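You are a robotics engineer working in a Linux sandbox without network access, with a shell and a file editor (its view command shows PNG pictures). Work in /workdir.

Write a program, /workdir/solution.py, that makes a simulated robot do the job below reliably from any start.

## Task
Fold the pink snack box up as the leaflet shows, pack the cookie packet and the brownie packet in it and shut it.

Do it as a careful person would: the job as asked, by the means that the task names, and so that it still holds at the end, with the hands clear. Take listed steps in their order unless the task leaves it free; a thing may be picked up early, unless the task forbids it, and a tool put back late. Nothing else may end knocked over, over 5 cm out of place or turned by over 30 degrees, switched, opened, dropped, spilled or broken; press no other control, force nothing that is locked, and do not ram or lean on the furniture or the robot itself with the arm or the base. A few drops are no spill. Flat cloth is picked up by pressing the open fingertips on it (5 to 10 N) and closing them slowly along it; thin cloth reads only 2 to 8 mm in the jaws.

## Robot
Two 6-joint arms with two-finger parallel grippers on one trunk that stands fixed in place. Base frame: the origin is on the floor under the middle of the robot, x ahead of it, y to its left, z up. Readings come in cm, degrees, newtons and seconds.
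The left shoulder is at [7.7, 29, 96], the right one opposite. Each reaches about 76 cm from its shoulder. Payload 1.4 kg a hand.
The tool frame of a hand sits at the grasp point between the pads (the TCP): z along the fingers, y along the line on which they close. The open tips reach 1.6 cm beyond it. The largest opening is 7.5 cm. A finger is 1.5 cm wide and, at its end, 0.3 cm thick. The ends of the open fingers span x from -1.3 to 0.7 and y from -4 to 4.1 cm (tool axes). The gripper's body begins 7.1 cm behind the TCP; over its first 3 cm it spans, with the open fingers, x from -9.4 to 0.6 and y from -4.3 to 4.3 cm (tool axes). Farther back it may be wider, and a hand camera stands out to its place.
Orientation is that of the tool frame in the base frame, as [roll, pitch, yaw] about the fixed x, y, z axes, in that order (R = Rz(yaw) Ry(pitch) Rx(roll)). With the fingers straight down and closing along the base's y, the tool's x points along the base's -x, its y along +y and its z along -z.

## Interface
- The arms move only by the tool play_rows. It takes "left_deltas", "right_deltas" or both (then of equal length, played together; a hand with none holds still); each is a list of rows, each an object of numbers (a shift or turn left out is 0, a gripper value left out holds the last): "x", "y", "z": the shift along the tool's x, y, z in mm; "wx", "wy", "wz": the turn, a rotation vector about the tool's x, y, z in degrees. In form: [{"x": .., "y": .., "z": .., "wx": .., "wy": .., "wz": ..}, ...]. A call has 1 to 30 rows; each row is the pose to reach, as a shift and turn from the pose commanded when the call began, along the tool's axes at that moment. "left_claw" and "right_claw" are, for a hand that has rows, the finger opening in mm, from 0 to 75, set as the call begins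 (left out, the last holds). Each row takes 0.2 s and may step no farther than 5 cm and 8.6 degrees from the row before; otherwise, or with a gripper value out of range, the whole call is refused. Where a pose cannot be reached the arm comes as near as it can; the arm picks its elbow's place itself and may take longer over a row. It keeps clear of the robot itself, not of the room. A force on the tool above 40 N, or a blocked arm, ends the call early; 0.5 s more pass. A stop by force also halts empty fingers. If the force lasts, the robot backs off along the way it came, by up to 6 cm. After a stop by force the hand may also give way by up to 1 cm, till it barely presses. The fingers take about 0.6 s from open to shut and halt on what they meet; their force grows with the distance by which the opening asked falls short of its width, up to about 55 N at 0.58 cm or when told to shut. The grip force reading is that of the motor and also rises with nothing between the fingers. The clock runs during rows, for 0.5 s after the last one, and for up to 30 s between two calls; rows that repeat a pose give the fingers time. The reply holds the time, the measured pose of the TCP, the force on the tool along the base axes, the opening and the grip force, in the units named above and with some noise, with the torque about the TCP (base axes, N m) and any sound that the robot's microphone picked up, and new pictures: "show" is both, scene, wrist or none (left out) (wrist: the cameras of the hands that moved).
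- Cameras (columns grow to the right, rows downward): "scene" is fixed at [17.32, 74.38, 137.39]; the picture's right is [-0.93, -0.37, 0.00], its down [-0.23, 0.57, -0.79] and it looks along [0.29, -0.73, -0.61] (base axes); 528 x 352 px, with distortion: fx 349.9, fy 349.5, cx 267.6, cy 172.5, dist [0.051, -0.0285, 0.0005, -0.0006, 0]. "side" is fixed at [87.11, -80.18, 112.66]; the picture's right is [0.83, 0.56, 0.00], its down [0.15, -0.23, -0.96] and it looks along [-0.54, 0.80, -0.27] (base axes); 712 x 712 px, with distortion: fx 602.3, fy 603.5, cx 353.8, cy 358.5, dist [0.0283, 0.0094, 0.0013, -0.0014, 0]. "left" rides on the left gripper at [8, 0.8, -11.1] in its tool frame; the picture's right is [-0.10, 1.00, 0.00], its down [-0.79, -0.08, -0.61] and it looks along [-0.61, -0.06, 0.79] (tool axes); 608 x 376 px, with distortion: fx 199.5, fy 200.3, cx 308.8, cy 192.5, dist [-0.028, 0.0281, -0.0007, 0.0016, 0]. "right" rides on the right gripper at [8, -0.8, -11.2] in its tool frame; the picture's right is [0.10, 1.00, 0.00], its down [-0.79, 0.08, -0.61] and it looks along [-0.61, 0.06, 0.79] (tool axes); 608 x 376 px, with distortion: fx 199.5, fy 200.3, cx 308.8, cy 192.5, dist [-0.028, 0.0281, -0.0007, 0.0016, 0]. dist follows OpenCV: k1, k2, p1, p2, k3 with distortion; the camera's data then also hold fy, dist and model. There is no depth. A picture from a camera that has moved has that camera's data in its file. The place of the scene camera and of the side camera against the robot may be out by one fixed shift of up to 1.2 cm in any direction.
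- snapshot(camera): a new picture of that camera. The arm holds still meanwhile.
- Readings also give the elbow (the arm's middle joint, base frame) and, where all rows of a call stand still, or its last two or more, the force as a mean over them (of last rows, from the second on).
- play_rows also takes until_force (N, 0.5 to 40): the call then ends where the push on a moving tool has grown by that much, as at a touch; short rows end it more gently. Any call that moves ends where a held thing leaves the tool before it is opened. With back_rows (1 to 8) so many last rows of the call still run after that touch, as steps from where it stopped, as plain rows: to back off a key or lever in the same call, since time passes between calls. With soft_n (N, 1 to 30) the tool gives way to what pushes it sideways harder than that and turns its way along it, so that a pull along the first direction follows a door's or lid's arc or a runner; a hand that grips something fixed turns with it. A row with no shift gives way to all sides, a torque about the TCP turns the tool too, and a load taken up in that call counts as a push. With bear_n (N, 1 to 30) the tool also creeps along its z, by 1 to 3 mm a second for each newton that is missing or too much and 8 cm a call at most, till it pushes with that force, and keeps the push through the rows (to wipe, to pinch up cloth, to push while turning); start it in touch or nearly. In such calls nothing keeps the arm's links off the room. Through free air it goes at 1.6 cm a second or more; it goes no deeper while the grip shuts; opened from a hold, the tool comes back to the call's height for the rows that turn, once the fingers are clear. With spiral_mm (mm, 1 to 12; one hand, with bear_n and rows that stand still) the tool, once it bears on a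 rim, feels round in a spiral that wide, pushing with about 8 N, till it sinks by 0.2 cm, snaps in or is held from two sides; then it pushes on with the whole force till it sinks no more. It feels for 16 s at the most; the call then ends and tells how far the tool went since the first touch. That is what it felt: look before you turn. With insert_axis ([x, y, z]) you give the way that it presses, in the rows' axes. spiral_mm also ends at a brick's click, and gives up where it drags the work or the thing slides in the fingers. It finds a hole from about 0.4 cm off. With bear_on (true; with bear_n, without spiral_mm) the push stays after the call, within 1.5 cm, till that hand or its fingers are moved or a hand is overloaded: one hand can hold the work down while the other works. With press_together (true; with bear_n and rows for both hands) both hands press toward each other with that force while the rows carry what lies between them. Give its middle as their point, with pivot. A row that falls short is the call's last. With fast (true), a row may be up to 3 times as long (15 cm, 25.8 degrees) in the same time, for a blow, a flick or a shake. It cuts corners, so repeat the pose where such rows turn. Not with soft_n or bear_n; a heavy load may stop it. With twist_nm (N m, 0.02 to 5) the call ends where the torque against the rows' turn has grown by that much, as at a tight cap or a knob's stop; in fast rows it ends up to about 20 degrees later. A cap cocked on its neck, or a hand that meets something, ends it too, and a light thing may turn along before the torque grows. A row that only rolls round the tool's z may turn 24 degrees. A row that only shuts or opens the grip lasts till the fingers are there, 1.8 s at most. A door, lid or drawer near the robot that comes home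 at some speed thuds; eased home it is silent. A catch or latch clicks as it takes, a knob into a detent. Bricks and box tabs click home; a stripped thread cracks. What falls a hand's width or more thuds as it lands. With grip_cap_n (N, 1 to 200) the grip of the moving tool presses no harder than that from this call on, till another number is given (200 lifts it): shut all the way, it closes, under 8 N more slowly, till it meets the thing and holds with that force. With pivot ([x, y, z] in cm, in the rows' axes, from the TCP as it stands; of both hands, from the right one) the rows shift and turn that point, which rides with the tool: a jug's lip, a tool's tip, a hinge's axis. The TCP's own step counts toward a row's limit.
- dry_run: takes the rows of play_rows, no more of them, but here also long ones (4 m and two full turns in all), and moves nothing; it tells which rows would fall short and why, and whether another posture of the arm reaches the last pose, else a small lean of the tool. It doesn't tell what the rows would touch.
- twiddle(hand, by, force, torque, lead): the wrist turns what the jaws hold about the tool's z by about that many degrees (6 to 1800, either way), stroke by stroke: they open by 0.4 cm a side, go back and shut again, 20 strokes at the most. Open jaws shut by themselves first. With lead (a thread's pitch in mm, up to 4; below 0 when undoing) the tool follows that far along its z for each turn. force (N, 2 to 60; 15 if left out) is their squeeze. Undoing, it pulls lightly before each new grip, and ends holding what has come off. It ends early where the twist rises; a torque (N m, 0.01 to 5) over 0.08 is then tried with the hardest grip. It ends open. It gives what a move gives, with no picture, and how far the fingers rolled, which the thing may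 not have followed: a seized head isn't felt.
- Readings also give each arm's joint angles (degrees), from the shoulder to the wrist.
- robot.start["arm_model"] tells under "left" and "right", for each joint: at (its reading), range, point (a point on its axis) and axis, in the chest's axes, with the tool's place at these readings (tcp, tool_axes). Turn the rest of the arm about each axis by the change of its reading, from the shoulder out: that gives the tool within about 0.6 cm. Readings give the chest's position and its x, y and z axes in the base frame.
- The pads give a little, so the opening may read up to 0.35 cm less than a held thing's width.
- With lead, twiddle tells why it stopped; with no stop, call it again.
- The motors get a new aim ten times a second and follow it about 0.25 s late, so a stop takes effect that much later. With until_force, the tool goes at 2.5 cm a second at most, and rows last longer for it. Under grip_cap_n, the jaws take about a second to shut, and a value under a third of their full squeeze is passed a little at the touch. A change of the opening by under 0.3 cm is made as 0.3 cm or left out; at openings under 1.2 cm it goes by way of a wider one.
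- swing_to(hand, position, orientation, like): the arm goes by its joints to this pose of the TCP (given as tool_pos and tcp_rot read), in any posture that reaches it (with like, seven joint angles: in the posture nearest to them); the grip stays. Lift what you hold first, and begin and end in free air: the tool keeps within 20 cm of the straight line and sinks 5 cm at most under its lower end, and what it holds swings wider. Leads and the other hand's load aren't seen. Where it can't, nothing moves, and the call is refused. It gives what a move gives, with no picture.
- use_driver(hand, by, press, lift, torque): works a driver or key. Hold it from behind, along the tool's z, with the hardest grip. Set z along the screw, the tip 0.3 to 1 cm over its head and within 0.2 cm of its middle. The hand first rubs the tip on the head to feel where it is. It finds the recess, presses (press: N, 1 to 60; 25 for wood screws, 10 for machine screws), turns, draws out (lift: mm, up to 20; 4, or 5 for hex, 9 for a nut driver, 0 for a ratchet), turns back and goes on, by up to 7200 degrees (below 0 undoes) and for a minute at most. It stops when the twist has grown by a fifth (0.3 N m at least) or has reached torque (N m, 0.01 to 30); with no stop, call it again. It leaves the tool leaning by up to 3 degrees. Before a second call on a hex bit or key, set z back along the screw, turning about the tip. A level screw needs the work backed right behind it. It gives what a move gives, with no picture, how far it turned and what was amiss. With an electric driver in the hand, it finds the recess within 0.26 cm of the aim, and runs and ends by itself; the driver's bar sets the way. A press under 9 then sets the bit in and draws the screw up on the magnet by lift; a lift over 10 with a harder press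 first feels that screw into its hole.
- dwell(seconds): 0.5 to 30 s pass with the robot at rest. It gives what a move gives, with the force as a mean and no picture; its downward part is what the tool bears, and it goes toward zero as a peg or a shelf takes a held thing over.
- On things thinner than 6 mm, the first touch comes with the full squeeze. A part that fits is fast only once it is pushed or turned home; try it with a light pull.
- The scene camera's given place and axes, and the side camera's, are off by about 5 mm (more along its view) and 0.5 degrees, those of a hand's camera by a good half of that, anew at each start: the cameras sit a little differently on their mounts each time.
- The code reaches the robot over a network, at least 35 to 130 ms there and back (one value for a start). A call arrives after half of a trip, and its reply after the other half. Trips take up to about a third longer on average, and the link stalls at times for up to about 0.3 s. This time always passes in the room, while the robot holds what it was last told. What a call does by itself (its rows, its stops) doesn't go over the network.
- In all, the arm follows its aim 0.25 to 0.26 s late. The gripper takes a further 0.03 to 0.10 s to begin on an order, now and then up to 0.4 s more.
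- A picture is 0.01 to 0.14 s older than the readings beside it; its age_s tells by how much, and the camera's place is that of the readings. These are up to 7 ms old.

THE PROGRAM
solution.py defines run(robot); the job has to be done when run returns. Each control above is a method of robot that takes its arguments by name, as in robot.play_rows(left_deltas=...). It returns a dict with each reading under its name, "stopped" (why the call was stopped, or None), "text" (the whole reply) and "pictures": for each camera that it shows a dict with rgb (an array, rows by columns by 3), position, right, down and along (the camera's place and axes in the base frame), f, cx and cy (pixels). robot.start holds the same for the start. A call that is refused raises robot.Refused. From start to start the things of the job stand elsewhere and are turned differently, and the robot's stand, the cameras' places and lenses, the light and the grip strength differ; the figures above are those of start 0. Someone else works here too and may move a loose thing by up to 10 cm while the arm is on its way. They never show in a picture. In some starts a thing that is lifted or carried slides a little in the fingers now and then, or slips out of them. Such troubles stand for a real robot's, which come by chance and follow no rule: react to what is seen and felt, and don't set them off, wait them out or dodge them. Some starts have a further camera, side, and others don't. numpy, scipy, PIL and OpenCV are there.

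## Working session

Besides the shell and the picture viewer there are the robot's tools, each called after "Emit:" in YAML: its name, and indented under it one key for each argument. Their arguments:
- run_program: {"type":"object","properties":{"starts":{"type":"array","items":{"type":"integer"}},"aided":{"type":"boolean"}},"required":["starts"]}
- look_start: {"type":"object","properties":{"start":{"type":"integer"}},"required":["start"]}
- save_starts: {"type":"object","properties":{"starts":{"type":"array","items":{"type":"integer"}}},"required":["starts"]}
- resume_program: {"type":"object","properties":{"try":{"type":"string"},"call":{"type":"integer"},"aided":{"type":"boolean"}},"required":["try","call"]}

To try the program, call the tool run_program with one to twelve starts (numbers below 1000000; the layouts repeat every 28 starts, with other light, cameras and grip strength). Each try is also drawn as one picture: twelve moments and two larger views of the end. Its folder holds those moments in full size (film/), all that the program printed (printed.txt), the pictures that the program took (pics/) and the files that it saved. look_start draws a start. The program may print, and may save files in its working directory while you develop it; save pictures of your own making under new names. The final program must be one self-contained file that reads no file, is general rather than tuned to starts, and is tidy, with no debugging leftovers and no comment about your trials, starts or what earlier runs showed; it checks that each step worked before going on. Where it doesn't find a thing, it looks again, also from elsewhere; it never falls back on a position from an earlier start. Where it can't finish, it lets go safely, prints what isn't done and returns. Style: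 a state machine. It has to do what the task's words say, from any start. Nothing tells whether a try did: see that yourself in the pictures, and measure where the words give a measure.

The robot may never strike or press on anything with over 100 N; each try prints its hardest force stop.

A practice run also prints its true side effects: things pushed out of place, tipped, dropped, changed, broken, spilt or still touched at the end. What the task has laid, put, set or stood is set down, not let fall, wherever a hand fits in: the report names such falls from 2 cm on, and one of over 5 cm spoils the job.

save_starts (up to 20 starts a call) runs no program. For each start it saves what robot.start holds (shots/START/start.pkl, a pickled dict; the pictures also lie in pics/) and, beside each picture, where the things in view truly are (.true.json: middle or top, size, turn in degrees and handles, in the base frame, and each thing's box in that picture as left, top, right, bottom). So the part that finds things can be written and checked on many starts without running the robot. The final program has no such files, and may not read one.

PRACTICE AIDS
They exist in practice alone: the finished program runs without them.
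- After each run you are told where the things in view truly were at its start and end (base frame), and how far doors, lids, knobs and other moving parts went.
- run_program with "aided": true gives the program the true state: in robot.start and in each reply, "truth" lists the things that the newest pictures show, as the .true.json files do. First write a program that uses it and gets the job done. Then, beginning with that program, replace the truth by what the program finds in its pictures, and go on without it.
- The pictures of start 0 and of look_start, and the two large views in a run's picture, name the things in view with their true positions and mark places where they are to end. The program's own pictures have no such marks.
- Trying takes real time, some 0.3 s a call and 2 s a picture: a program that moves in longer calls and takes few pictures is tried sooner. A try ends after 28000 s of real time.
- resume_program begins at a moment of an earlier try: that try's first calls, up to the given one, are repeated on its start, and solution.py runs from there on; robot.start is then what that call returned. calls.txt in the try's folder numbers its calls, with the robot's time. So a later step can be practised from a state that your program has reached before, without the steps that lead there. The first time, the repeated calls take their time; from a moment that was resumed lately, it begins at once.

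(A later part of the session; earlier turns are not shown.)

```bash
cd /workdir; cat src/dev.py; cat src/devv.py; sed -n 1,183p src/model.py
```

```text
import pickle, os, builtins, glob, json
from PIL import Image
np.set_printoptions(precision=2, suppress=True, linewidth=160)
REAL = 'runs' in os.getcwd()
_out = open("out.txt", "w") if REAL else None
def print(*a, **k):
    builtins.print(*a, file=_out, flush=True)
TRUE = {'front wall':'front','back wall':'back','right front ear':'ear_fR','left front ear':'ear_fL','right back ear':'ear_bR','left back ear':'ear_bL','right outer wall':'outerR','left outer wall':'outerL','right wall top':'topR','left wall top':'topL','right inner wall':'innerR','left inner wall':'innerL','lid':'lid','right lid wing':'wingR','left lid wing':'wingL','tuck flap':'tuck'}
def truth_of(rep):
    out = {}
    for t in rep.get('truth') or []:
        n = t['name']
        out['box' if n == 'pink snack box' else TRUE.get(n[15:], n)] = t
    return out
SHORT = lambda k: k.replace('ear_', 'e').replace('outer', 'o').replace('inner', 'i').replace('top', 't').replace('wing', 'w').replace('front', 'F').replace('back', 'B')
_last = {}
def tline(rep, full=False):
    t = truth_of(rep); b = t.get('box'); now = {SHORT(k): round(t[k]['now']) for k in HINGES if k in t}
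    for n in SNACKS:
        p = t.get(n + ' packet')
        if p: now[n[:2]] = f"{p['centre'][0]},{p['centre'][1]},{p['centre'][2]},{p['yaw']:.0f}" + (f",t{p['tilt']}" if p['tilt'] else '')
    if b: now['box'] = f"{b['centre'][0]},{b['centre'][1]},{b['yaw']:.0f}" + (f",t{b['tilt']},z{b['centre'][2]}" if b['tilt'] else '')
    out = ' '.join(f'{k}={v}' for k, v in now.items() if (v != 0 if full else v != _last.get(k, 0)))
    _last.update(now); return out
class Spy:
    def __init__(s, robot): s.robot = robot; s.start = robot.start; s.log = [dict(robot.start, call='start', n=0)]; s.n = 0; s.rig = None
    def __getattr__(s, name):
        if name.startswith('__'): raise AttributeError(name)
        def f(**k):
            r = getattr(s.robot, name)(**k); s.n += 1
            e = dict(r, call=name, n=s.n, wall=time.time())
            if s.rig:
                e['cmd'] = {h: a.command.copy() for h, a in s.rig.arms.items()}; e['x'] = s.rig.world.x.copy(); e['P'] = s.rig.world.P.astype('f4') if name == 'snapshot' else None
                if name == 'snapshot': e['balls'] = s.rig.balls()
            s.log.append(e)
            if r.get('stopped'): print(s.n, 'STOP', r['stopped'])
            for l in r['text'].split('\n'):
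                if ('sound' in l or 'heard' in l or 'click' in l or 'thud' in l or 'short' in l) : print(s.n, '  >>', l[:150])
            return r
        return f
def brief(g, h, tag='', at=None):
    if not REAL: return
    a = g.arms[h]; B = g.world.box(); at = a.goal.at if at is None else at; f = lambda v, n: ','.join(f'{x:.{n}f}' for x in v)
    print(g.robot.n, tag, h[0], f(apply(inv(B) @ a.pose(), at), 1), 'F', f(B[:3, :3].T @ a.force(), 0), 'w', round(a.opening, 2), tline(g.reply))
def use_truth(g, spread=2.0):
    for k, t in truth_of(g.reply).items():
        if k in HINGES: g.world.expect(spread if abs(t['now']) > 0.5 else 0.3, **{k: t['now']})
def report(g, fit, views, tag=''):
    if not REAL: return
    W = g.world; t = truth_of(g.robot.log[-1]); b = t.get('box')
    for v in views: Image.fromarray(overlay(W, v, 1)).save(f'o{g.robot.n:03d}_{v.name}.jpg', quality=90)
    err = ' '.join(f"{SHORT(k)}={W.angle(k):.0f}" + (f"/{t[k]['now']:.0f}" if k in t else '') for k in HINGES if W.doubt(k) > 0.4 and (abs(W.angle(k) - t[k]['now']) > 2.5 if k in t else abs(W.angle(k)) > 3))
    x = W.x[W.PLACE]
    print(g.robot.n, 'look', tag, '+'.join(v.name[0] for v in views), f"{fit['share']:.2f} n{fit['seen'].sum():.0f}", (f"d {x[0]-b['centre'][0]:.1f},{x[1]-b['centre'][1]:.1f},{(x[2]-b['yaw']+180)%360-180:.1f}" if b else f'{x}'), err, f'tip {W.x[40]:.0f}/{b["tilt"] if b else 0}' if W.x[40] > 1 else '')
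def explain(j, side, cost, poses, other):
    import sys
    poses = [(*p, other)[:4] for p in poses]; tr = [j.rig.trouble(side, *p) for p in poses]; n = int(np.argmax(tr)); T, w, F, other = poses[n]; who = sys._getframe(1)
    while who.f_code.co_name in ('choose', 'plan_push', 'pusher', '<lambda>', 'make_room', 'plan'): who = who.f_back
    if any(a.supposed is not None for a in j.rig.arms.values()) or max(tr) < (1.0 if REAL else float(os.environ.get('TR', 1.2))) or (who.f_code.co_name in ('plan_ear', 'place_blank') and cost > 3.9): return
    gaps = j.rig.gaps(side, T, w, F, other); i = np.maximum(ROOM - gaps, 0).argmax(); S_ = T; T = as_step(T).T; b = arm_balls(side, T, w); pg = panel_gaps(F, b)[:, i]
    what = NAMES[pg.argmin()] if pg.min() < gaps[i] + 0.01 else 'table' if b[i, 2] - b[i, 3] - j.world.x[36] < gaps[i] + 0.01 else 'shelf' if b[i, 0] < 25 else 'other'
    print(' plan', who.f_code.co_name, side[0], f'cost {cost:.1f} worst {n}/{len(poses)} {tr[n]:.1f} strain {j.rig.arms[side].strain(S_):.1f} ball {i} gap {gaps[i]:.1f} {what}', solve_arm(side, T)[0].round().astype(int))
def spotted(j, name, view, T, share):
    if not REAL: return
    p = truth_of(j.rig.robot.log[-1]).get(name + ' packet'); im = view.rgb.copy()
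    cv2.polylines(im, [view.project(j.world.camera(view), apply(T, np.c_[SNACK_OUTLINE, [0] * 4])).round().astype(np.int32)], True, (0, 255, 0))
    Image.fromarray(im).save(f's{j.rig.robot.n:03d}_{name}.jpg', quality=90)
    print(j.rig.robot.n, 'spot', name, view.name[0], f'{share:.2f}', *((T[:3, 3] - p['centre']).round(1), round((math.degrees(math.atan2(T[1, 0], T[0, 0])) - p['yaw'] + 90) % 180 - 90)) if p else [T[:3, 3]])
def upgrade(j):
    j.__dict__.setdefault('locked', [])
    for a in j.rig.arms.values(): a.supposed = None
def mapped(j):
    tb = j.rig.table; print('edge', tb.edge)
    if not REAL: return
    im = np.zeros(tb.bare.shape + (3,), np.uint8); im[tb.bare] = (0, 120, 200); im[tb.to_board < 0] = (0, 200, 0); im[tb.to_tall < 0] = (220, 0, 0); im[int(tb.edge - 10), ::2] = 255
    im = cv2.resize(im[::-1, ::-1], None, fx=2, fy=2, interpolation=0); t = {k: v for e in j.rig.robot.log for k, v in truth_of(e).items()}
    polys = [apply(j.world.box(), np.c_[o, [0] * len(o)]) for o in OUTLINE] + [apply(T, np.c_[SNACK_OUTLINE, [0] * 4]) for T in j.snacks.values()]
    if 'snack board' in t: polys.append(apply(pose(rot(UP, t['snack board']['yaw']), t['snack board']['centre']), [(-8.5, -7, 0), (8.5, -7, 0), (8.5, 7, 0), (-8.5, 7, 0)]))
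    for P in polys: cv2.polylines(im, [np.round(np.c_[(69.5 - P[:, 1]) * 2, (99.5 - P[:, 0]) * 2]).astype(np.int32)], True, (255, 200, 220))
    Image.fromarray(im).save(f'map{start_no()}.png')
def start_no():
    return int(re.findall(r'start(\d+)', os.getcwd())[-1]) if REAL else int(os.environ.get('ST', 21))
import re
VAR = lambda: start_no() // 28
def key_of(rep): return f"{start_no()}_{rep['time']:.1f}_{rep['left_tool_pos'][0]:.1f}_{rep['right_tool_pos'][1]:.1f}"
def run(robot):
    s = Spy(robot); state = 'begin'
    if robot.start['time'] <= 1: job = Job(s)
    else:
        found = []
        for f in glob.glob(f'/workdir/runs/*start{start_no()}*/ck_*.key'):
            k = json.load(open(f)); found.append((abs(k['time'] - robot.start['time']) + sum(np.abs(np.subtract(k[n], robot.start[n])).sum() for n in ('left_tool_pos', 'right_tool_pos')), f))
        d, f = min(found); print('resume', f, round(d, 2))
        state, s.n, job = pickle.load(open(f[:-4] + '.pkl', 'rb')); job = thaw(job); upgrade(job); job.rig.robot = s; job.rig.take(robot.start)
        state = RESUME_AS or state
    s.rig = g = job.rig
    try:
        count, visits = 0, collections.Counter()
        while state and state != STOP_AT and count < 60:
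            visits[state] += 1
            if visits[state] > (7 if 'snack' in state else 4): print('LIMIT', state); break
            try: state = getattr(job, state)()
            except (Setback, robot.Refused) as why: print('SETBACK', state, why); state = 'take_stock' if hasattr(job, 'take_stock') else None
            count += 1
            if 'time' not in s.log[-1]: g.take(s.dwell(seconds=0.5))
            last = s.log[-1]; print(f"== {s.n} t{last['time']:.0f} c{time.process_time():.0f} ->", state, tline(last, True) if REAL else '')
            if REAL:
                g.robot = None; reply, g.reply = g.reply, None
                pickle.dump((state, s.n, freeze(job)), open(f'ck_{s.n:03d}_{state}.pkl', 'wb')); g.robot, g.reply = s, reply
                json.dump({'time': last['time'], **{n: list(map(float, last[n])) for n in ('left_tool_pos', 'right_tool_pos')}}, open(f'ck_{s.n:03d}_{state}.key', 'w'))
    except Exception:
        import traceback; print(traceback.format_exc())
    finally:
        if REAL: pickle.dump(s.log, open('log.pkl', 'wb'))
def freeze(o, memo=None):
    memo = {} if memo is None else memo
    if type(o).__name__ in ('Job', 'Rig', 'Arm', 'World', 'Step', 'Table'):
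        if id(o) not in memo:
            memo[id(o)] = d = {'__class': type(o).__name__}; d.update({k: freeze(v, memo) if k not in ('views', 'sights') else [] for k, v in o.__dict__.items()})
        return memo[id(o)]
    return {k: freeze(v, memo) for k, v in o.items()} if isinstance(o, dict) else o
def thaw(d, memo=None):
    memo = {} if memo is None else memo
    if isinstance(d, dict) and '__class' in d:
        if id(d) not in memo:
            memo[id(d)] = o = object.__new__(globals()[d['__class']]); o.__dict__.update({k: thaw(v, memo) for k, v in d.items() if k != '__class'})
        return memo[id(d)]
    return {k: thaw(v, memo) for k, v in d.items()} if isinstance(d, dict) else d
STOP_AT = RESUME_AS = None
def overlay(W, view, scale=2, x=None):
    T = W.camera(view, x); fr = W.frames(x); im = cv2.resize(view.rgb, None, fx=scale, fy=scale, interpolation=cv2.INTER_CUBIC)
    rim = W.rim(view, T, fr, (W.x if x is None else x)[W.FOLD])
    if len(rim.point):
        d, found = W.seek(view, rim, np.full(len(rim.point), 3.0))
        for a, g_, b_, f, dd in zip(rim.pixel, rim.gap, rim.band, found, d):
            cv2.circle(im, tuple(int(v) for v in (a+0.5)*scale), 2 if scale > 1 else 1, ((0,255,0) if g_ else (0,0,255) if b_ else (0,255,255)) if f and abs(dd) < 1.6 else ((255,0,0) if g_ or b_ else (255,160,0)), -1)
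    return im


# ---------------------------------------------------------------- the box
# Box frame: x along the long walls, y toward the lid, z up from the table; cm.
CARD = 0.26
HALF_X, HALF_Y, WALL = 8.83, 6.15, 5.33


def _mirror(points):
    return [(-x, y) for x, y in points[::-1]]


def _panels():
    """name: (parent, point on the crease, axis of the fold, outline on the flat blank)."""
    arc = [(math.cos(a), -11.48 + math.sin(a)) for a in np.radians([180, 135, 90, 45, 0])]
    tuck = [(7.33, 23.45), (7.33, 26.2), (6.8, 27.4), (5.6, 27.95)]
    P = {'base': (None, (0, 0), (1, 0), [(-8.83, -6.15), (8.83, -6.15), (8.83, 6.15), (-8.83, 6.15)]),
         'front': ('base', (0, -6.15), (-1, 0),
                   [(-8.5, -11.48)] + arc + [(8.5, -11.48), (8.5, -6.15), (-8.5, -6.15)]),
         'back': ('base', (0, 6.15), (1, 0), [(-8.5, 6.15), (8.5, 6.15), (8.5, 11.48), (-8.5, 11.48)]),
         'lid': ('back', (0, 11.48), (1, 0), [(-7.69, 11.48), (7.69, 11.48), (7.69, 23.45), (-7.69, 23.45)]),
         'tuck': ('lid', (0, 23.45), (1, 0), tuck + _mirror(tuck))}
    ear = [(8.5, 6.5), (13.8, 6.5), (14.2, 6.9), (14.2, 9.7), (11.7, 11.08), (8.5, 11.3)]
    inner = [(14.81, -5.95), (19.9, -5.68), (19.9, -4.4), (20.17, -4.2), (20.17, -2.3), (19.9, -2.1)]
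    wing = [(7.69, 11.7), (8.5, 11.8), (9.2, 12.2), (10.2, 13.27), (11.25, 14.85), (12.12, 16.75),
            (12.12, 21.25), (7.69, 22.8)]
    for s, sign in (('R', 1), ('L', -1)):
        for name, parent, x, outline in (
                ('ear_f', 'front', 8.5, [(a, -b) for a, b in ear[::-1]]),
                ('ear_b', 'back', 8.5, ear),
                ('outer', 'base', 8.83, [(8.83, -6.28), (14.14, -6.28), (14.14, 6.28), (8.83, 6.28)]),
                ('top', 'outer' + s, 14.14, [(14.14, -5.98), (14.81, -5.98), (14.81, 5.98), (14.14, 5.98)]),
                ('inner', 'top' + s, 14.81, inner + [(a, -b) for a, b in inner[::-1]]),
                ('wing', 'lid', 7.69, wing)):
            P[name + s] = (parent, (sign * x, 0), (0, -sign), outline if sign > 0 else _mirror(outline))
    return P


PANELS = _panels()
NAMES = list(PANELS)
HINGES = NAMES[1:]
PARENT = [-1] + [NAMES.index(PANELS[n][0]) for n in HINGES]
PIVOT = np.array([[*PANELS[n][1], CARD / 2] for n in NAMES])
AXIS = np.array([[*PANELS[n][2], 0.0] for n in NAMES])
OUTLINE = [np.array(PANELS[n][3], float) for n in NAMES]
CARRIES = np.eye(len(NAMES), dtype=bool)
for _k in range(1, len(NAMES)):
    CARRIES[:, _k] |= CARRIES[:, PARENT[_k]]


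def panel_frames(B, angles):
    """For each panel, the map from the flat blank to where the panel is."""
    frames = [B]
    for k in range(1, len(NAMES)):
        R = rot(AXIS[k], angles[k - 1])
        frames.append(frames[PARENT[k]] @ pose(R, PIVOT[k] - R @ PIVOT[k]))
    return np.array(frames)


def fold_state(**angles):
    return np.array([float(angles.get(n, angles.get(n[:-1], 0.0))) for n in HINGES])


def inside(outline, P):
    a, b = outline, np.roll(outline, -1, 0)
    x, y = P[:, :1], P[:, 1:2]
    crosses = (a[:, 1] > y) != (b[:, 1] > y)
    at = a[:, 0] + (y - a[:, 1]) * (b[:, 0] - a[:, 0]) / (b[:, 1] - a[:, 1] + 1e-12)
    return (crosses & (x < at)).sum(1) % 2 == 1


def _edge_points(spacing=0.45):
    """Points on the panels' rims: panel, place, outward normal, and the panel joined there (-1: cut edge)."""
    rows = []
    slots = [np.array([(x - 0.22, y - 1.2), (x - 0.22, y + 1.2), (x + 0.22, y + 1.2), (x + 0.22, y - 1.2)])
             for x in (-8.13, 8.13) for y in (-3.25, 3.25)]
    for k, outline in list(enumerate(OUTLINE)) + [(0, s) for s in slots]:
        for a, b in zip(outline, np.roll(outline, -1, 0)):
            length = np.linalg.norm(b - a)
            if length < 0.9:
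                continue
            n = np.array([b[1] - a[1], a[0] - b[0]]) / length
            for s in np.linspace(0.3, length - 0.3, max(2, int(length / spacing))):
                p = a + (b - a) * s / length
                joined = [j for j in range(len(NAMES)) if (PARENT[j] == k or PARENT[k] == j)
                          and inside(OUTLINE[j], (p + 0.05 * n)[None])[0]]
                near = any(inside(OUTLINE[j], (p + 0.3 * n)[None])[0] for j in range(len(NAMES)) if j != k)
                if joined and PARENT[k] == joined[0]:
                    continue
                rows.append([k, *p, CARD / 2, *n, 0, joined[0] if joined else -1, near, not any(outline is o for o in OUTLINE)])
    rows = np.array(rows, float)
    return rows[:, 0].astype(int), rows[:, 1:4], rows[:, 4:7], rows[:, 7].astype(int), rows[:, 9] > 0


RIM_PANEL, RIM_POINT, RIM_NORMAL, RIM_JOINED, RIM_SLOT = _edge_points()


def _face_points():
    """Points on the panels' faces, just inside their rims: panel and place."""
    keep = np.nonzero(~RIM_SLOT)[0][::3]
    return RIM_PANEL[keep], RIM_POINT[keep] - 0.3 * RIM_NORMAL[keep]


FACE_PANEL, FACE_POINT = _face_points()


def first_hit(frames, eye, targets):
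    """Along the rays from the eye through the targets: the first panel met, and at what share of the way."""
    share = np.full(len(targets), np.inf)
    panel = np.full(len(targets), -1)
    for k, F in enumerate(frames):
        e = (eye - F[:3, 3]) @ F[:3, :3]
        d = (targets - eye) @ F[:3, :3]
        for z in (0.0, CARD):
            s = (z - e[2]) / np.where(np.abs(d[:, 2]) < 1e-9, 1e-9, d[:, 2])
            P = e[:2] + d[:, :2] * s[:, None]
            i = np.nonzero((s > 0) & (s < share) & (P > OUTLINE[k].min(0)).all(1) & (P < OUTLINE[k].max(0)).all(1))[0]
            i = i[inside(OUTLINE[k], P[i])]
            share[i], panel[i] = s[i], k
    return panel, share


def _fences():
    """For each panel, the lines (normal, offset) of its convex hull, padded to one length."""
    fences = []
    for outline in OUTLINE:
        a = cv2.convexHull(outline.astype(np.float32))[:, 0].astype(float)
        n = (np.roll(a, -1, 0) - a)[:, ::-1] * (1, -1)
        n *= np.sign(((a - a.mean(0)) * n).sum(1))[:, None] / np.linalg.norm(n, axis=1, keepdims=True)
        fences.append(np.resize(np.c_[n, -(a * n).sum(1)], (12, 3)))
    return np.array(fences)


FENCES = _fences()


def panel_gaps(frames, balls):
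    """The gap between each panel and each ball; the least one if several sets of frames are given."""
    frames = np.reshape(frames, (-1, len(NAMES), 4, 4))
    P = frames[..., :3, :3].swapaxes(-1, -2) @ (balls[:, :3].T - frames[..., :3, 3:])
    beside = (FENCES[..., :2] @ P[..., :2, :] + FENCES[..., 2:]).max(-2)
    return np.hypot(np.maximum(beside, 0), P[..., 2, :] - CARD / 2).min(0) - CARD / 2 - balls[:, 3]


# ---------------------------------------------------------------- the packets
SNACKS = ('cookie', 'brownie')
SNACK_OUTLINE = np.array([(-2.6, -5.0), (2.6, -5.0), (2.6, 5.0), (-2.6, 5.0)])
SNACK_BALLS = np.array([(x, y, 0, 1.2) for x in (-1.5, 1.5) for y in (-3.9, -1.3, 1.3, 3.9)])
SNACK_MIDDLE, BOARD, BOARD_HALF = 1.05, 0.6, np.array([8.5, 7.0])


def carried(T, balls):
    return np.c_[apply(T, balls[:, :3]), balls[:, 3]]


# ---------------------------------------------------------------- the hand
FINGER_BALLS, CAMERA_RADIUS = 48, 1.7


@functools.lru_cache(None)
def hand_balls(opening):
    """Balls (x, y, z, radius in the tool frame) that cover the fingers, the gripper and its camera."""
    balls = []
    for sign in (-1, 1):
        for z, xs, r in ((1.4, (0.4, -0.4), 0.22), (0.7, (0.45, -0.2, -0.8), 0.25), (0.0, (0.5, -0.4, -1.2), 0.28),
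                         (-0.8, (0.55, -0.5, -1.6), 0.38), (-1.8, (0.5, -0.8, -2.0), 0.6),
                         (-3.0, (0.3, -1.2, -2.6), 0.85), (-4.4, (0.1, -1.8, -3.7), 1.15),
                         (-5.8, (0.0, -2.5, -5.0, -7.5), 1.2)):
            balls += [(x, sign * (opening / 2 + r), z, r) for x in xs]
    balls += [(x, y, -7.9, 1.6) for x in (-0.6, -3.1, -5.7, -8.2) for y in (-3.3, -1.1, 1.1, 3.3)]
    balls += [(-4.4, 0, z, 3.4) for z in (-11, -14, -16.7)]
    balls += [(x, 0, -11.5, 0.8) for x in (0.5, 2.5, 4.5, 6.3)] + [(8.2, 0, -11.4, CAMERA_RADIUS)]
    return np.array(balls)


def arm_balls(side, T, opening):
    """The hand's balls and those of the arm's links, in the base frame."""
    hand = hand_balls(round(float(opening), 1))
    S, E, P, W = solve_arm(side, T)[2]
    links = [(*(W + (P - W) * s), 3.8) for s in (0.5, 1.0)]
    links += [(*(P + (E - P) * s), 3.8) for s in np.linspace(0.15, 1, 7)]
    links += [(*(E + (S - E) * s), 4.5) for s in np.linspace(0.15, 1, 6)]
    return np.vstack([carried(T, hand), links])
```

```bash
cd /workdir; cat src/kin.py | sed -n 1,140p; sed -n '/-> square_back/,$p' runs/035_start31/out.txt | cut -c1-220 | head -30; tail -12 runs/035_start31/calls.txt | cut -c1-300
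```

```text
import collections
import contextlib
import functools
import itertools
import math
import operator
import time

import cv2
import numpy as np
from scipy.spatial.distance import cdist
from scipy.spatial.transform import Rotation

UP = np.array([0.0, 0.0, 1.0])


def unit(v):
    v = np.asarray(v, float)
    return v / np.linalg.norm(v)


def cos(deg):
    return math.cos(math.radians(deg))


def sin(deg):
    return math.sin(math.radians(deg))


def cross(a, b):
    return np.array([a[1] * b[2] - a[2] * b[1], a[2] * b[0] - a[0] * b[2], a[0] * b[1] - a[1] * b[0]])


def grid(*axes):
    return np.stack(np.meshgrid(*axes), -1).reshape(-1, len(axes)).astype(float)


def rot(axis, deg):
    return Rotation.from_rotvec(unit(axis) * math.radians(deg)).as_matrix()


def pose(R=None, p=(0, 0, 0)):
    T = np.eye(4)
    if R is not None:
        T[:3, :3] = R
    T[:3, 3] = p
    return T


def inv(T):
    return pose(T[:3, :3].T, -T[:3, :3].T @ T[:3, 3])


def apply(T, P):
    return np.asarray(P, float) @ T[:3, :3].T + T[:3, 3]


def turn_of(R):
    return np.degrees(Rotation.from_matrix(R).as_rotvec())


def from_turn(w):
    return Rotation.from_rotvec(np.radians(w)).as_matrix()


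def aim(z, x):
    """Tool axes with the fingers along z and the camera side as near to x as may be."""
    z = unit(z)
    x = unit(np.asarray(x, float) - z * np.dot(x, z))
    return np.column_stack([x, cross(z, x), z])


def blend(A, B, s):
    R = A[:3, :3] @ from_turn(s * turn_of(A[:3, :3].T @ B[:3, :3]))
    return pose(R, A[:3, 3] + s * (B[:3, 3] - A[:3, 3]))


BASE = {'left': np.array([6.0, 30.0, 96.0]), 'right': np.array([6.0, -30.0, 96.0])}
UPPER, FORE, FORE_BEND, LINK4, LINK6, TOOL_OFF = 26.4, 25.22, 13.77, 7.4, 16.65, 4.4
LIMITS = np.array([[-148, 173], [-88, 118], [2, 175], [-88, 88], [2, 178], [-118, 118]], float)


def solve_arm(side, T):
    """Joint angles (base, shoulder, elbow, pitch, swing, roll), the spare reach and the link points."""
    x, z, p = T[:3, 0], T[:3, 2], T[:3, 3]
    W = p - TOOL_OFF * x - LINK6 * z - BASE[side]
    a = math.atan2(W[1], W[0])
    r = np.array([math.cos(a), math.sin(a), 0.0])
    n = np.array([-r[1], r[0], 0.0])
    swing = math.asin(np.clip(z @ n, -1, 1))
    dip = math.atan2(-z[2], z @ r)
    d = math.cos(dip) * r - math.sin(dip) * UP
    P = W - LINK4 * d - 2.0 * r
    u, v = P @ r, P[2]
    L = math.hypot(u, v)
    spare = UPPER + FORE - L
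    c = np.clip((L * L - UPPER ** 2 - FORE ** 2) / (2 * UPPER * FORE), -1, 1)
    bend = math.acos(c)
    lean = math.atan2(u, v) - math.atan2(FORE * math.sin(bend), UPPER + FORE * c)
    q2, q3 = math.degrees(lean), math.degrees(bend) + FORE_BEND
    q4 = math.degrees(dip) + 90 - q2 - q3
    x0 = cross(n, d)
    q6 = math.degrees(math.atan2(cross(x0, x) @ z, x0 @ x))
    q = np.array([math.degrees(a), q2, q3, q4, 90 + math.degrees(swing), q6])
    S = BASE[side] + 2.0 * r
    elbow = S + UPPER * (math.sin(lean) * r + math.cos(lean) * UP)
    return q, spare, np.array([S, elbow, S + P, BASE[side] + W])


def forward(side, q):
    """Tool pose at these joint angles, and the Jacobian there (metres and radians)."""
    a, q2, q3, q4, q5, q6 = np.radians(q)
    r = np.array([math.cos(a), math.sin(a), 0.0])
    n = np.array([-r[1], r[0], 0.0])
    S = BASE[side] + 2.0 * r
    E = S + UPPER * (math.sin(q2) * r + math.cos(q2) * UP)
    b = q2 + q3 - math.radians(FORE_BEND)
    P = E + FORE * (math.sin(b) * r + math.cos(b) * UP)
    dip = q2 + q3 + q4 - math.pi / 2
    d = math.cos(dip) * r - math.sin(dip) * UP
    W = P + LINK4 * d
    z = math.sin(q5) * d - math.cos(q5) * n
    x0 = cross(n, d)
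    x = math.cos(q6) * x0 + math.sin(q6) * cross(z, x0)
    T = pose(np.column_stack([x, cross(z, x), z]), W + TOOL_OFF * x + LINK6 * z)
    axes = np.array([UP, n, n, n, -x0, z])
    points = np.array([BASE[side], S, E, P, W, W])
    return T, np.vstack([np.cross(axes, T[:3, 3] - points).T / 100, axes.T])


def slack(side, T):
    """How far the pose is from the arm's limits, in degrees (below 0: out of reach)."""
    q, spare, _ = solve_arm(side, T)
    m = min((q - LIMITS[:, 0]).min(), (LIMITS[:, 1] - q).min())
    return min(m, (spare - 0.3) * 10)


def read_pose(reply, side):
    R = Rotation.from_euler('xyz', reply[side + '_tcp_rot'], degrees=True).as_matrix()
    return pose(R, reply[side + '_tool_pos'])
== 160 t488 c206 -> square_back F=89 B=81 efR=94 wR=1 efL=94 ebL=90 co=43.6,-22.0,77.6,174 br=34.8,-21.1,77.6,174 box=40.9,8.4,-106
163 squared r 6.3,5.8,11.4 F -1,-1,-1 w 0.0 B=92 lid=5
164 left r 6.0,9.7,10.9 F -0,-0,0 w 0.0 B=91 lid=1
== 164 t501 c209 -> fold_side F=89 B=91 lid=1 tuck=-1 efR=94 ebR=-3 wR=1 efL=94 ebL=90 co=43.6,-22.0,77.6,174 br=34.8,-21.1,77.6,174 box=40.9,8.4,-106
way [  40.    9. -105.] -> [ 40.   7. -96.] 2.0 0.3
side Roll(flap='innerR', place=-1, tilt=22, camera=-1, lean=22) 50
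165   >> right hand out of reach, approached as far as the arm can: row 12 (row 12: the arm would meet the robot's body; short by 1.5 cm and 1.0 degrees)
SETBACK fold_side it found no way there; nothing moved
== 165 t506 c210 -> take_stock F=89 B=91 lid=1 efR=94 efL=94 ebL=90 co=43.6,-22.0,77.6,174 br=34.8,-21.1,77.6,174 box=40.9,8.4,-106
SETBACK take_stock it found no way there; nothing moved
== 165 t506 c210 -> take_stock F=89 B=91 lid=1 efR=94 efL=94 ebL=90 co=43.6,-22.0,77.6,174 br=34.8,-21.1,77.6,174 box=40.9,8.4,-106
SETBACK take_stock it found no way there; nothing moved
== 165 t506 c210 -> take_stock F=89 B=91 lid=1 efR=94 efL=94 ebL=90 co=43.6,-22.0,77.6,174 br=34.8,-21.1,77.6,174 box=40.9,8.4,-106
SETBACK take_stock it found no way there; nothing moved
== 165 t506 c210 -> take_stock F=89 B=91 lid=1 efR=94 efL=94 ebL=90 co=43.6,-22.0,77.6,174 br=34.8,-21.1,77.6,174 box=40.9,8.4,-106
SETBACK take_stock it found no way there; nothing moved
== 165 t506 c210 -> take_stock F=89 B=91 lid=1 efR=94 efL=94 ebL=90 co=43.6,-22.0,77.6,174 br=34.8,-21.1,77.6,174 box=40.9,8.4,-106
LIMIT take_stock
154 467.7 s play_rows
155 471.0 s play_rows
156 475.6 s dwell
157 477.9 s play_rows
158 479.8 s play_rows
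159 479.9 s snapshot
160 487.5 s dwell
161 495.0 s play_rows
162 496.6 s play_rows
163 499.1 s play_rows
164 501.1 s play_rows
165 505.6 s play_rows
```

```bash
cd /workdir; cat t24.py; python3 t24.py 35 2>&1 | cut -c1-260 | head -40; ls fk/*.txt | wc -l; for f in 20 26 11 18 4 7 12 14 19 23 24 9 27 17 22; do echo "$f: $(tail -1 fk/$f.txt | cut -c1-100)"; done
```

```text
import sys, pickle, glob, numpy as np, solution as S
from solution import *
for f in sorted(glob.glob('runs/0[23]*/log.pkl')):
    if int(f[5:8])<int(sys.argv[1]): continue
    L=pickle.load(open(f,'rb')); low=(9,)
    for e in L:
        if 'time' not in e or 'cmd' not in e: continue
        for h in BASE:
            T=read_pose(e,h); b=arm_balls(h,T,e[h+'_gripper_width']); g=shelf_gaps(b); c=arm_balls(h,e['cmd'][h],0); gc=shelf_gaps(c)
            if f'{h} hand out of reach' in e['text']:
                print(f[5:-8],e['n'],h,'read',g.min().round(1),g.argmin(),b[g.argmin()].round(1),'cmd',gc.min().round(1),gc.argmin(),solve_arm(h,T)[0].round(),e['text'].split('can:')[1][:90].replace('\n',' '))
            else: low=min(low,(gc.min().round(1),e['n'],h,int(gc.argmin()),tuple(c[gc.argmin()].round(1).tolist())))
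    print('   lowest ok',f[5:-8],low)
035_start28 293 left read 12.9 71 [31.3  2.4 87.1  1.7] cmd 14.8 71 [-47.  22. 112.  22. 155. -68.]  row 19 (row 19: the arm would meet the other arm; short by 0.3 cm and 3.0 degrees) right_
035_start28 294 right read 12.9 71 [31.3  7.  89.   1.7] cmd 14.3 81 [53. 42. 76. 62. 32. 92.]  row 13 (row 13: the arm would meet the other arm; short by 0.4 cm and 7.0 degrees) left j
035_start28 409 right read 10.6 47 [25.7 15.8 99.1  1.2] cmd -3.3 64 [ 65.  60.  23.  87.  80. -73.]  row 15 (row 15: the arm would meet the other arm; short by 2.2 cm and 6.0 degrees) right 
035_start28 411 right read 10.4 47 [25.6 15.7 99.   1.2] cmd -3.3 64 [ 65.  60.  24.  87.  80. -73.]  row 1 (row 1: the arm would meet the other arm; short by 2.5 cm and 6.0 degrees) right jo
   lowest ok 035_start28 (np.float64(2.0), 27, 'left', 71, (20.4, 27.8, 91.2, 1.7))
035_start29 168 right read 0.0 71 [18.4 -5.3 86.8  1.7] cmd -0.6 71 [ 37.  18. 156. -49.  99.  65.]  row 12 (row 12: the arm would meet the robot's body; short by 0.9 cm and 1.0 degrees) rig
   lowest ok 035_start29 (np.float64(2.6), 155, 'right', 51, (20.9, 2.5, 89.0, 1.6))
   lowest ok 035_start30 (np.float64(3.3), 56, 'left', 71, (21.7, 25.7, 82.6, 1.7))
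035_start31 165 right read 0.0 71 [ 18.4 -17.4  86.8   1.7] cmd -1.1 71 [  8.  12. 165. -44. 121.  48.]  row 12 (row 12: the arm would meet the robot's body; short by 1.5 cm and 1.0 degrees) rig
   lowest ok 035_start31 (np.float64(0.9), 27, 'left', 71, (19.3, 22.0, 89.0, 1.7))
   lowest ok 035_start34 (np.float64(1.4), 54, 'left', 71, (19.8, 32.9, 90.9, 1.7))
035_start36 323 left read 17.3 71 [35.7  3.1 88.9  1.7] cmd 18.2 81 [-40.  26. 102.  27. 149. -65.]  row 20 (row 20: the arm would meet the other arm; short by 0.6 cm and 9.0 degrees) right_
   lowest ok 035_start36 (np.float64(2.7), 42, 'left', 71, (21.1, 31.4, 86.3, 1.7))
   lowest ok 035_start38 (np.float64(2.5), 51, 'left', 71, (20.4, 16.9, 93.5, 1.7))
035_start41 311 left read 16.8 71 [35.2  3.3 88.6  1.7] cmd 18.1 71 [-40.  24. 106.  27. 149. -72.]  row 20 (row 20: the arm would meet the other arm; short by 0.4 cm and 6.0 degrees) right_
035_start41 312 right read 14.0 71 [32.4  7.8 87.9  1.7] cmd 5.9 81 [53. 43. 78. 38. 34. 64.]  row 12 (row 12: the arm would meet the other arm; short by 0.3 cm and 5.0 degrees) left j
   lowest ok 035_start41 (np.float64(3.2), 367, 'left', 71, (21.6, 17.7, 91.6, 1.7))
035_start43 164 right read -0.2 71 [ 18.2 -17.4  86.9   1.7] cmd 0.0 71 [  8.  12. 166. -45. 122.  49.]  row 10 (row 10: the arm would meet the robot's body; short by 0.4 cm and 1.0 degrees) rig
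   lowest ok 035_start43 (np.float64(1.7), 52, 'left', 71, (20.1, 24.9, 82.6, 1.7))
035_start44 192 right read -1.2 71 [ 17.2 -15.8  87.8   1.7] cmd 2.5 71 [ 17.   5. 161. -25. 112.  46.]  row 1 (row 1: the arm would meet the robot's body; short by 1.9 cm and 2.0 degrees) right
035_start44 195 right read -1.2 71 [ 17.2 -15.7  87.7   1.7] cmd 5.4 71 [ 17.   5. 161. -25. 112.  46.]  row 1 (row 1: the arm would meet the robot's body; short by 1.2 cm and 0.0 degrees) right
   lowest ok 035_start44 (np.float64(-1.6), 188, 'right', 71, (16.8, -15.5, 87.6, 1.7))
   lowest ok 035_start49 (np.float64(0.9), 178, 'right', 71, (19.3, -19.8, 86.6, 1.7))
035_start53 280 left read 14.2 71 [32.6  3.5 88.8  1.7] cmd 16.6 71 [-41.  26. 102.  37. 145. -69.]  row 19 (row 19: the arm would meet the other arm; short by 0.2 cm and 5.0 degrees) right_
   lowest ok 035_start53 (np.float64(2.0), 69, 'left', 60, (20.2, 9.3, 80.2, 1.6))
27
20: time 576 calls 331
26: time 593 calls 336
11: time 581 calls 331
18: time 575 calls 331
4: time 571 calls 326
7: time 575 calls 331
12: time 576 calls 331
14: time 583 calls 336
19: time 571 calls 326
23: time 573 calls 326
24: time 580 calls 331
9: time 606 calls 346
27: time 602 calls 342
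17: time 569 calls 331
22: time 593 calls 341
```

```bash
cd /workdir; for s in 49 38 44; do echo "--- $s"; sed -n '/-> fold_side/,$p' runs/035_start$s/out.txt | cut -c1-170 | head -17; done; echo --- 53;  sed -n '/-> fold_side/,$p' runs/035_start53/out.txt | cut -c1-170 | head -22
```

```text
--- 49
== 177 t505 c216 -> fold_side F=88 B=92 lid=1 tuck=-1 efR=93 ebR=-3 wR=1 efL=94 ebL=93 tL=-1 co=48.5,-13.7,77.6,-103 br=46.4,-22.2,77.6,-103 box=38.3,9.3,-99
way [  39.    9. -100.] -> [  39.    9. -100.] -0.1 -0.1
side Roll(flap='innerR', place=0, tilt=22, camera=-1, lean=22) 50
179 look  r 0.82 n165 d 0.6,-0.5,-1.0 ebR=133 
181 carried l -5.3,-6.6,4.1 F 1,0,-0 w 0.25 oL=9 tL=0 box=38.3,9.4,-99,t9,z77.6
182 under r 18.3,0.3,-2.6 F -3,0,-1 w 0.0 
183 carried l -4.9,-6.3,4.7 F -0,0,-3 w 0.25 F=84 B=90 oR=2 tR=11 iR=10 oL=2 box=38.5,8.9,-100,t3,z76.6
185 outer r 8.8,0.5,10.4 F -0,-0,-0 w 0.0 F=86 oR=0 tR=18 iR=-1 oL=1 box=38.6,9.6,-99
186 roll 25 r 5.6,0.4,10.7 F 1,-0,-0 w 2.48 
187 roll 50 r 5.2,-0.2,8.4 F 0,-0,-0 w 4.21 
188 roll 75 r 4.8,-0.2,6.0 F 1,-0,1 w 5.29 B=89
189 roll 100 r 5.8,-0.2,4.2 F 0,-0,-1 w 5.62 
190 roll 122 r 7.6,-0.8,2.3 F -0,0,0 w 4.61 
191 roll 140 r 8.5,-0.8,1.7 F 0,0,-0 w 3.6 efR=83
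192 shut r 8.3,-0.1,2.6 F -0,0,-0 w 0.79 efR=82
== 192 t528 c218 -> lock_side F=86 B=89 efR=82 ebR=-3 tR=18 iR=-1 wR=1 efL=94 ebL=93 oL=1 co=48.5,-13.7,77.6,-103 br=46.4,-22.2,77.6,-103 box=38.6,9.6,-99
193 lock 25 r 7.9,-0.0,2.6 F 1,0,0 w 0.22 B=88 efR=89 box=38.6,9.5,-99
--- 38
== 177 t527 c179 -> fold_side F=89 B=89 lid=2 tuck=-1 efR=94 ebR=-2 wR=1 efL=94 ebL=92 co=29.6,-11.6,77.6,53 br=35.0,-4.6,77.6,53 box=39.5,24.9,-98
way [ 38.  26. -95.] -> [ 38.  16. -92.] 10.0 2.9
side Roll(flap='innerR', place=0, tilt=22, camera=-1, lean=22) 32
179 look  r 0.81 n210 d -1.5,1.1,2.6 ebR=76 
181 carried l -5.1,-5.8,4.5 F 1,-1,-1 w 0.24 F=92 oL=9 box=40.4,25.7,-91,t9,z77.6
182 under r 18.4,0.5,-3.9 F -1,0,-1 w 0.0 box=40.4,25.7,-91,t9,z77.7
183 carried l -4.9,-6.0,4.7 F -0,-0,-1 w 0.24 F=90 B=88 oR=2 tR=6 iR=5 oL=1 box=40.0,25.4,-92,t2,z76.3
185 outer r 8.7,0.3,10.5 F -0,-0,-0 w 0.0 F=92 lid=1 oR=1 tR=16 iR=-1 box=40.0,25.7,-91,t1,z76.3
187 carried l -4.9,-5.8,4.8 F -0,0,-2 w 0.24 F=89 B=87 iR=0 br=34.5,-6.6,77.6,66 box=39.8,15.6,-88,t3,z76.5
190 look  l+r 0.78 n229 d -0.9,1.0,2.3 ebR=82/-2 oR=80/2 tR=1/17 
191 roll 25 r 5.9,0.2,10.3 F -0,-0,-0 w 2.49 F=90 oR=2 tR=17 br=34.5,-6.7,77.6,66 box=39.7,15.6,-87,t1,z76.3
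192 roll 50 r 4.8,-0.3,8.2 F 1,-0,0 w 4.2 
193 roll 75 r 5.0,-0.6,5.6 F 0,-0,0 w 5.31 
194 roll 100 r 5.5,-0.3,3.9 F 0,-0,-0 w 5.61 
195 roll 122 r 7.2,-1.0,2.1 F -0,0,-0 w 4.59 box=39.7,15.7,-87,t1,z76.3
196 roll 140 r 8.2,-1.0,1.4 F 0,0,-0 w 3.6 efR=92
197 shut r 8.1,-0.1,2.6 F -0,0,-0 w 0.18 efR=89
--- 44
== 182 t518 c217 -> fold_side F=88 B=92 lid=1 tuck=-1 efR=95 ebR=96 wR=1 efL=94 ebL=93 tL=-1 wL=-1 co=48.7,-6.4,77.6,80 br=50.5,3.5,77.6,82 box=38.2,23.0,-106
way [  38.   23. -105.] -> [ 37.  18. -96.] 12.7 4.5
 plan fold_side r cost 3.1 worst 6/7 2.5 strain 0.0 ball 71 gap 0.3 shelf [ 49  28 135 -20  83  68]
room [  38   23 -105] 2.8 [  37   12 -100] 0.8
185 carried l -5.0,-6.3,6.5 F 0,0,-1 w 0.25 F=86 efL=93 box=37.4,11.5,-102
187 look  l 0.83 n114 d -0.3,0.4,0.5  
side Roll(flap='innerR', place=0, tilt=22, camera=-1, lean=22) 40
189 look  r 0.90 n195 d -0.2,0.3,1.1  
191 carried l -5.2,-6.2,6.6 F 1,0,-0 w 0.25 B=91 oL=8 tL=0 box=37.8,11.5,-103,t9,z77.7
192   >> right hand out of reach, approached as far as the arm can: row 1 (row 1: the arm would meet the robot's body; short by 1.9 cm and 2.0 degrees)
192 under r 25.0,-1.8,-1.3 F 0,-0,0 w 0.0 F=85
193 carried l -5.1,-6.0,6.9 F -0,-0,-1 w 0.25 F=83 B=90 oL=1 box=38.1,11.3,-103,t2,z76.5
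195   >> right hand out of reach, approached as far as the arm can: row 1 (row 1: the arm would meet the robot's body; short by 1.2 cm and 0.0 degrees)
195 outer r 24.9,-1.9,4.6 F 0,-0,0 w 0.0 F=84 box=38.1,11.5,-103,t1,z76.3
197 carried l -5.1,-5.7,6.9 F -0,-0,-1 w 0.25 F=81 oR=1 box=38.3,17.2,-99,t3,z76.5
200 look  l+r 0.63 n245 d -0.2,0.4,1.0 oR=96 
201 roll 25 r 5.6,-1.3,10.7 F 1,0,-1 w 2.51 F=84 box=38.1,17.5,-99
--- 53
== 167 t464 c143 -> fold_side F=90 B=89 lid=2 tuck=-1 efR=93 ebR=87 wR=22 efL=92 ebL=93 iL=1 co=60.1,-20.4,77.6,-130 br=54.5,-27.2,77.6,-130 box=41.4,8.1,-95
way [ 42.   7. -96.] -> [ 42.   7. -96.] -0.7 -0.7
side Roll(flap='innerR', place=0, tilt=30, camera=-1, lean=22) 50
169 look  r 0.95 n152 d 0.8,-0.8,-1.0  
171 carried l -5.7,-6.4,4.6 F 1,0,-1 w 0.24 F=87 B=87 oL=8 box=41.3,8.3,-96,t9,z77.7
172 under r 18.2,-0.1,-2.8 F -1,0,-1 w 0.0 
173 carried l -5.3,-5.9,5.1 F 0,0,-3 w 0.24 F=84 B=86 oR=10 tR=5 iR=4 oL=1 box=41.6,7.9,-97,t4,z76.6
175 outer r 9.4,0.4,10.1 F -1,-0,-0 w 0.0 F=88 lid=0 ebR=88 oR=82 tR=6 iR=5 box=42.0,8.8,-96,t3,z76.6
176 roll 25 r 6.9,0.2,10.1 F -1,-1,-1 w 2.5 ebR=91 oR=91 tR=14 iR=12
177 roll 50 r 4.9,0.2,9.0 F -0,-1,-2 w 4.2 ebR=92 tR=40 iR=13
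178 roll 75 r 3.8,0.2,7.2 F 1,-1,-2 w 5.28 B=82 ebR=93 oR=90 tR=68
179 roll 100 r 4.2,0.2,5.4 F 1,-0,-3 w 5.59 B=83 ebR=89 oR=85 tR=82 iR=26 box=42.0,8.8,-96,t3,z76.5
180 roll 122 r 5.1,0.3,3.8 F 2,-1,-2 w 4.61 B=84 oR=87 tR=84 iR=50
181 roll 140 r 6.1,0.3,3.1 F 2,0,-3 w 3.62 F=87 efR=91 ebR=90 oR=88 tR=89 iR=62 box=42.0,8.7,-96,t3,z76.5
182 shut r 7.2,0.3,3.1 F 1,0,-1 w 1.87 B=85 efR=90 oR=90 tR=85 iR=78 box=41.9,8.5,-96,t2,z76.5
== 182 t488 c145 -> lock_side F=87 B=85 efR=90 ebR=90 oR=90 tR=85 iR=78 wR=22 efL=92 ebL=93 oL=1 co=60.1,-20.4,77.6,-130 br=54.5,-27.2,77.6,-130 box=41.9,8.5,-96,t2,z76.5
183 lock 200 r 7.4,0.4,3.2 F 1,1,-1 w 0.84 tR=70 iR=110 box=42.0,8.8,-95,t2,z76.5
184   >> heard: click, click
184 lock 6 r 7.5,0.0,1.7 F 2,-1,-9 w 0.96 F=88 B=88 tR=82 iR=98
185 lock 30 r 7.4,0.3,1.9 F 2,-1,2 w 0.89 
186 lock 200 r 8.0,-0.3,1.9 F 1,0,1 w 2.59 tR=81 box=42.0,8.7,-96,t2,z76.5
187 lock 200 r 7.9,-0.4,2.2 F 1,0,2 w 0.86 iR=99 box=41.7,8.3,-96,t1,z76.6
```

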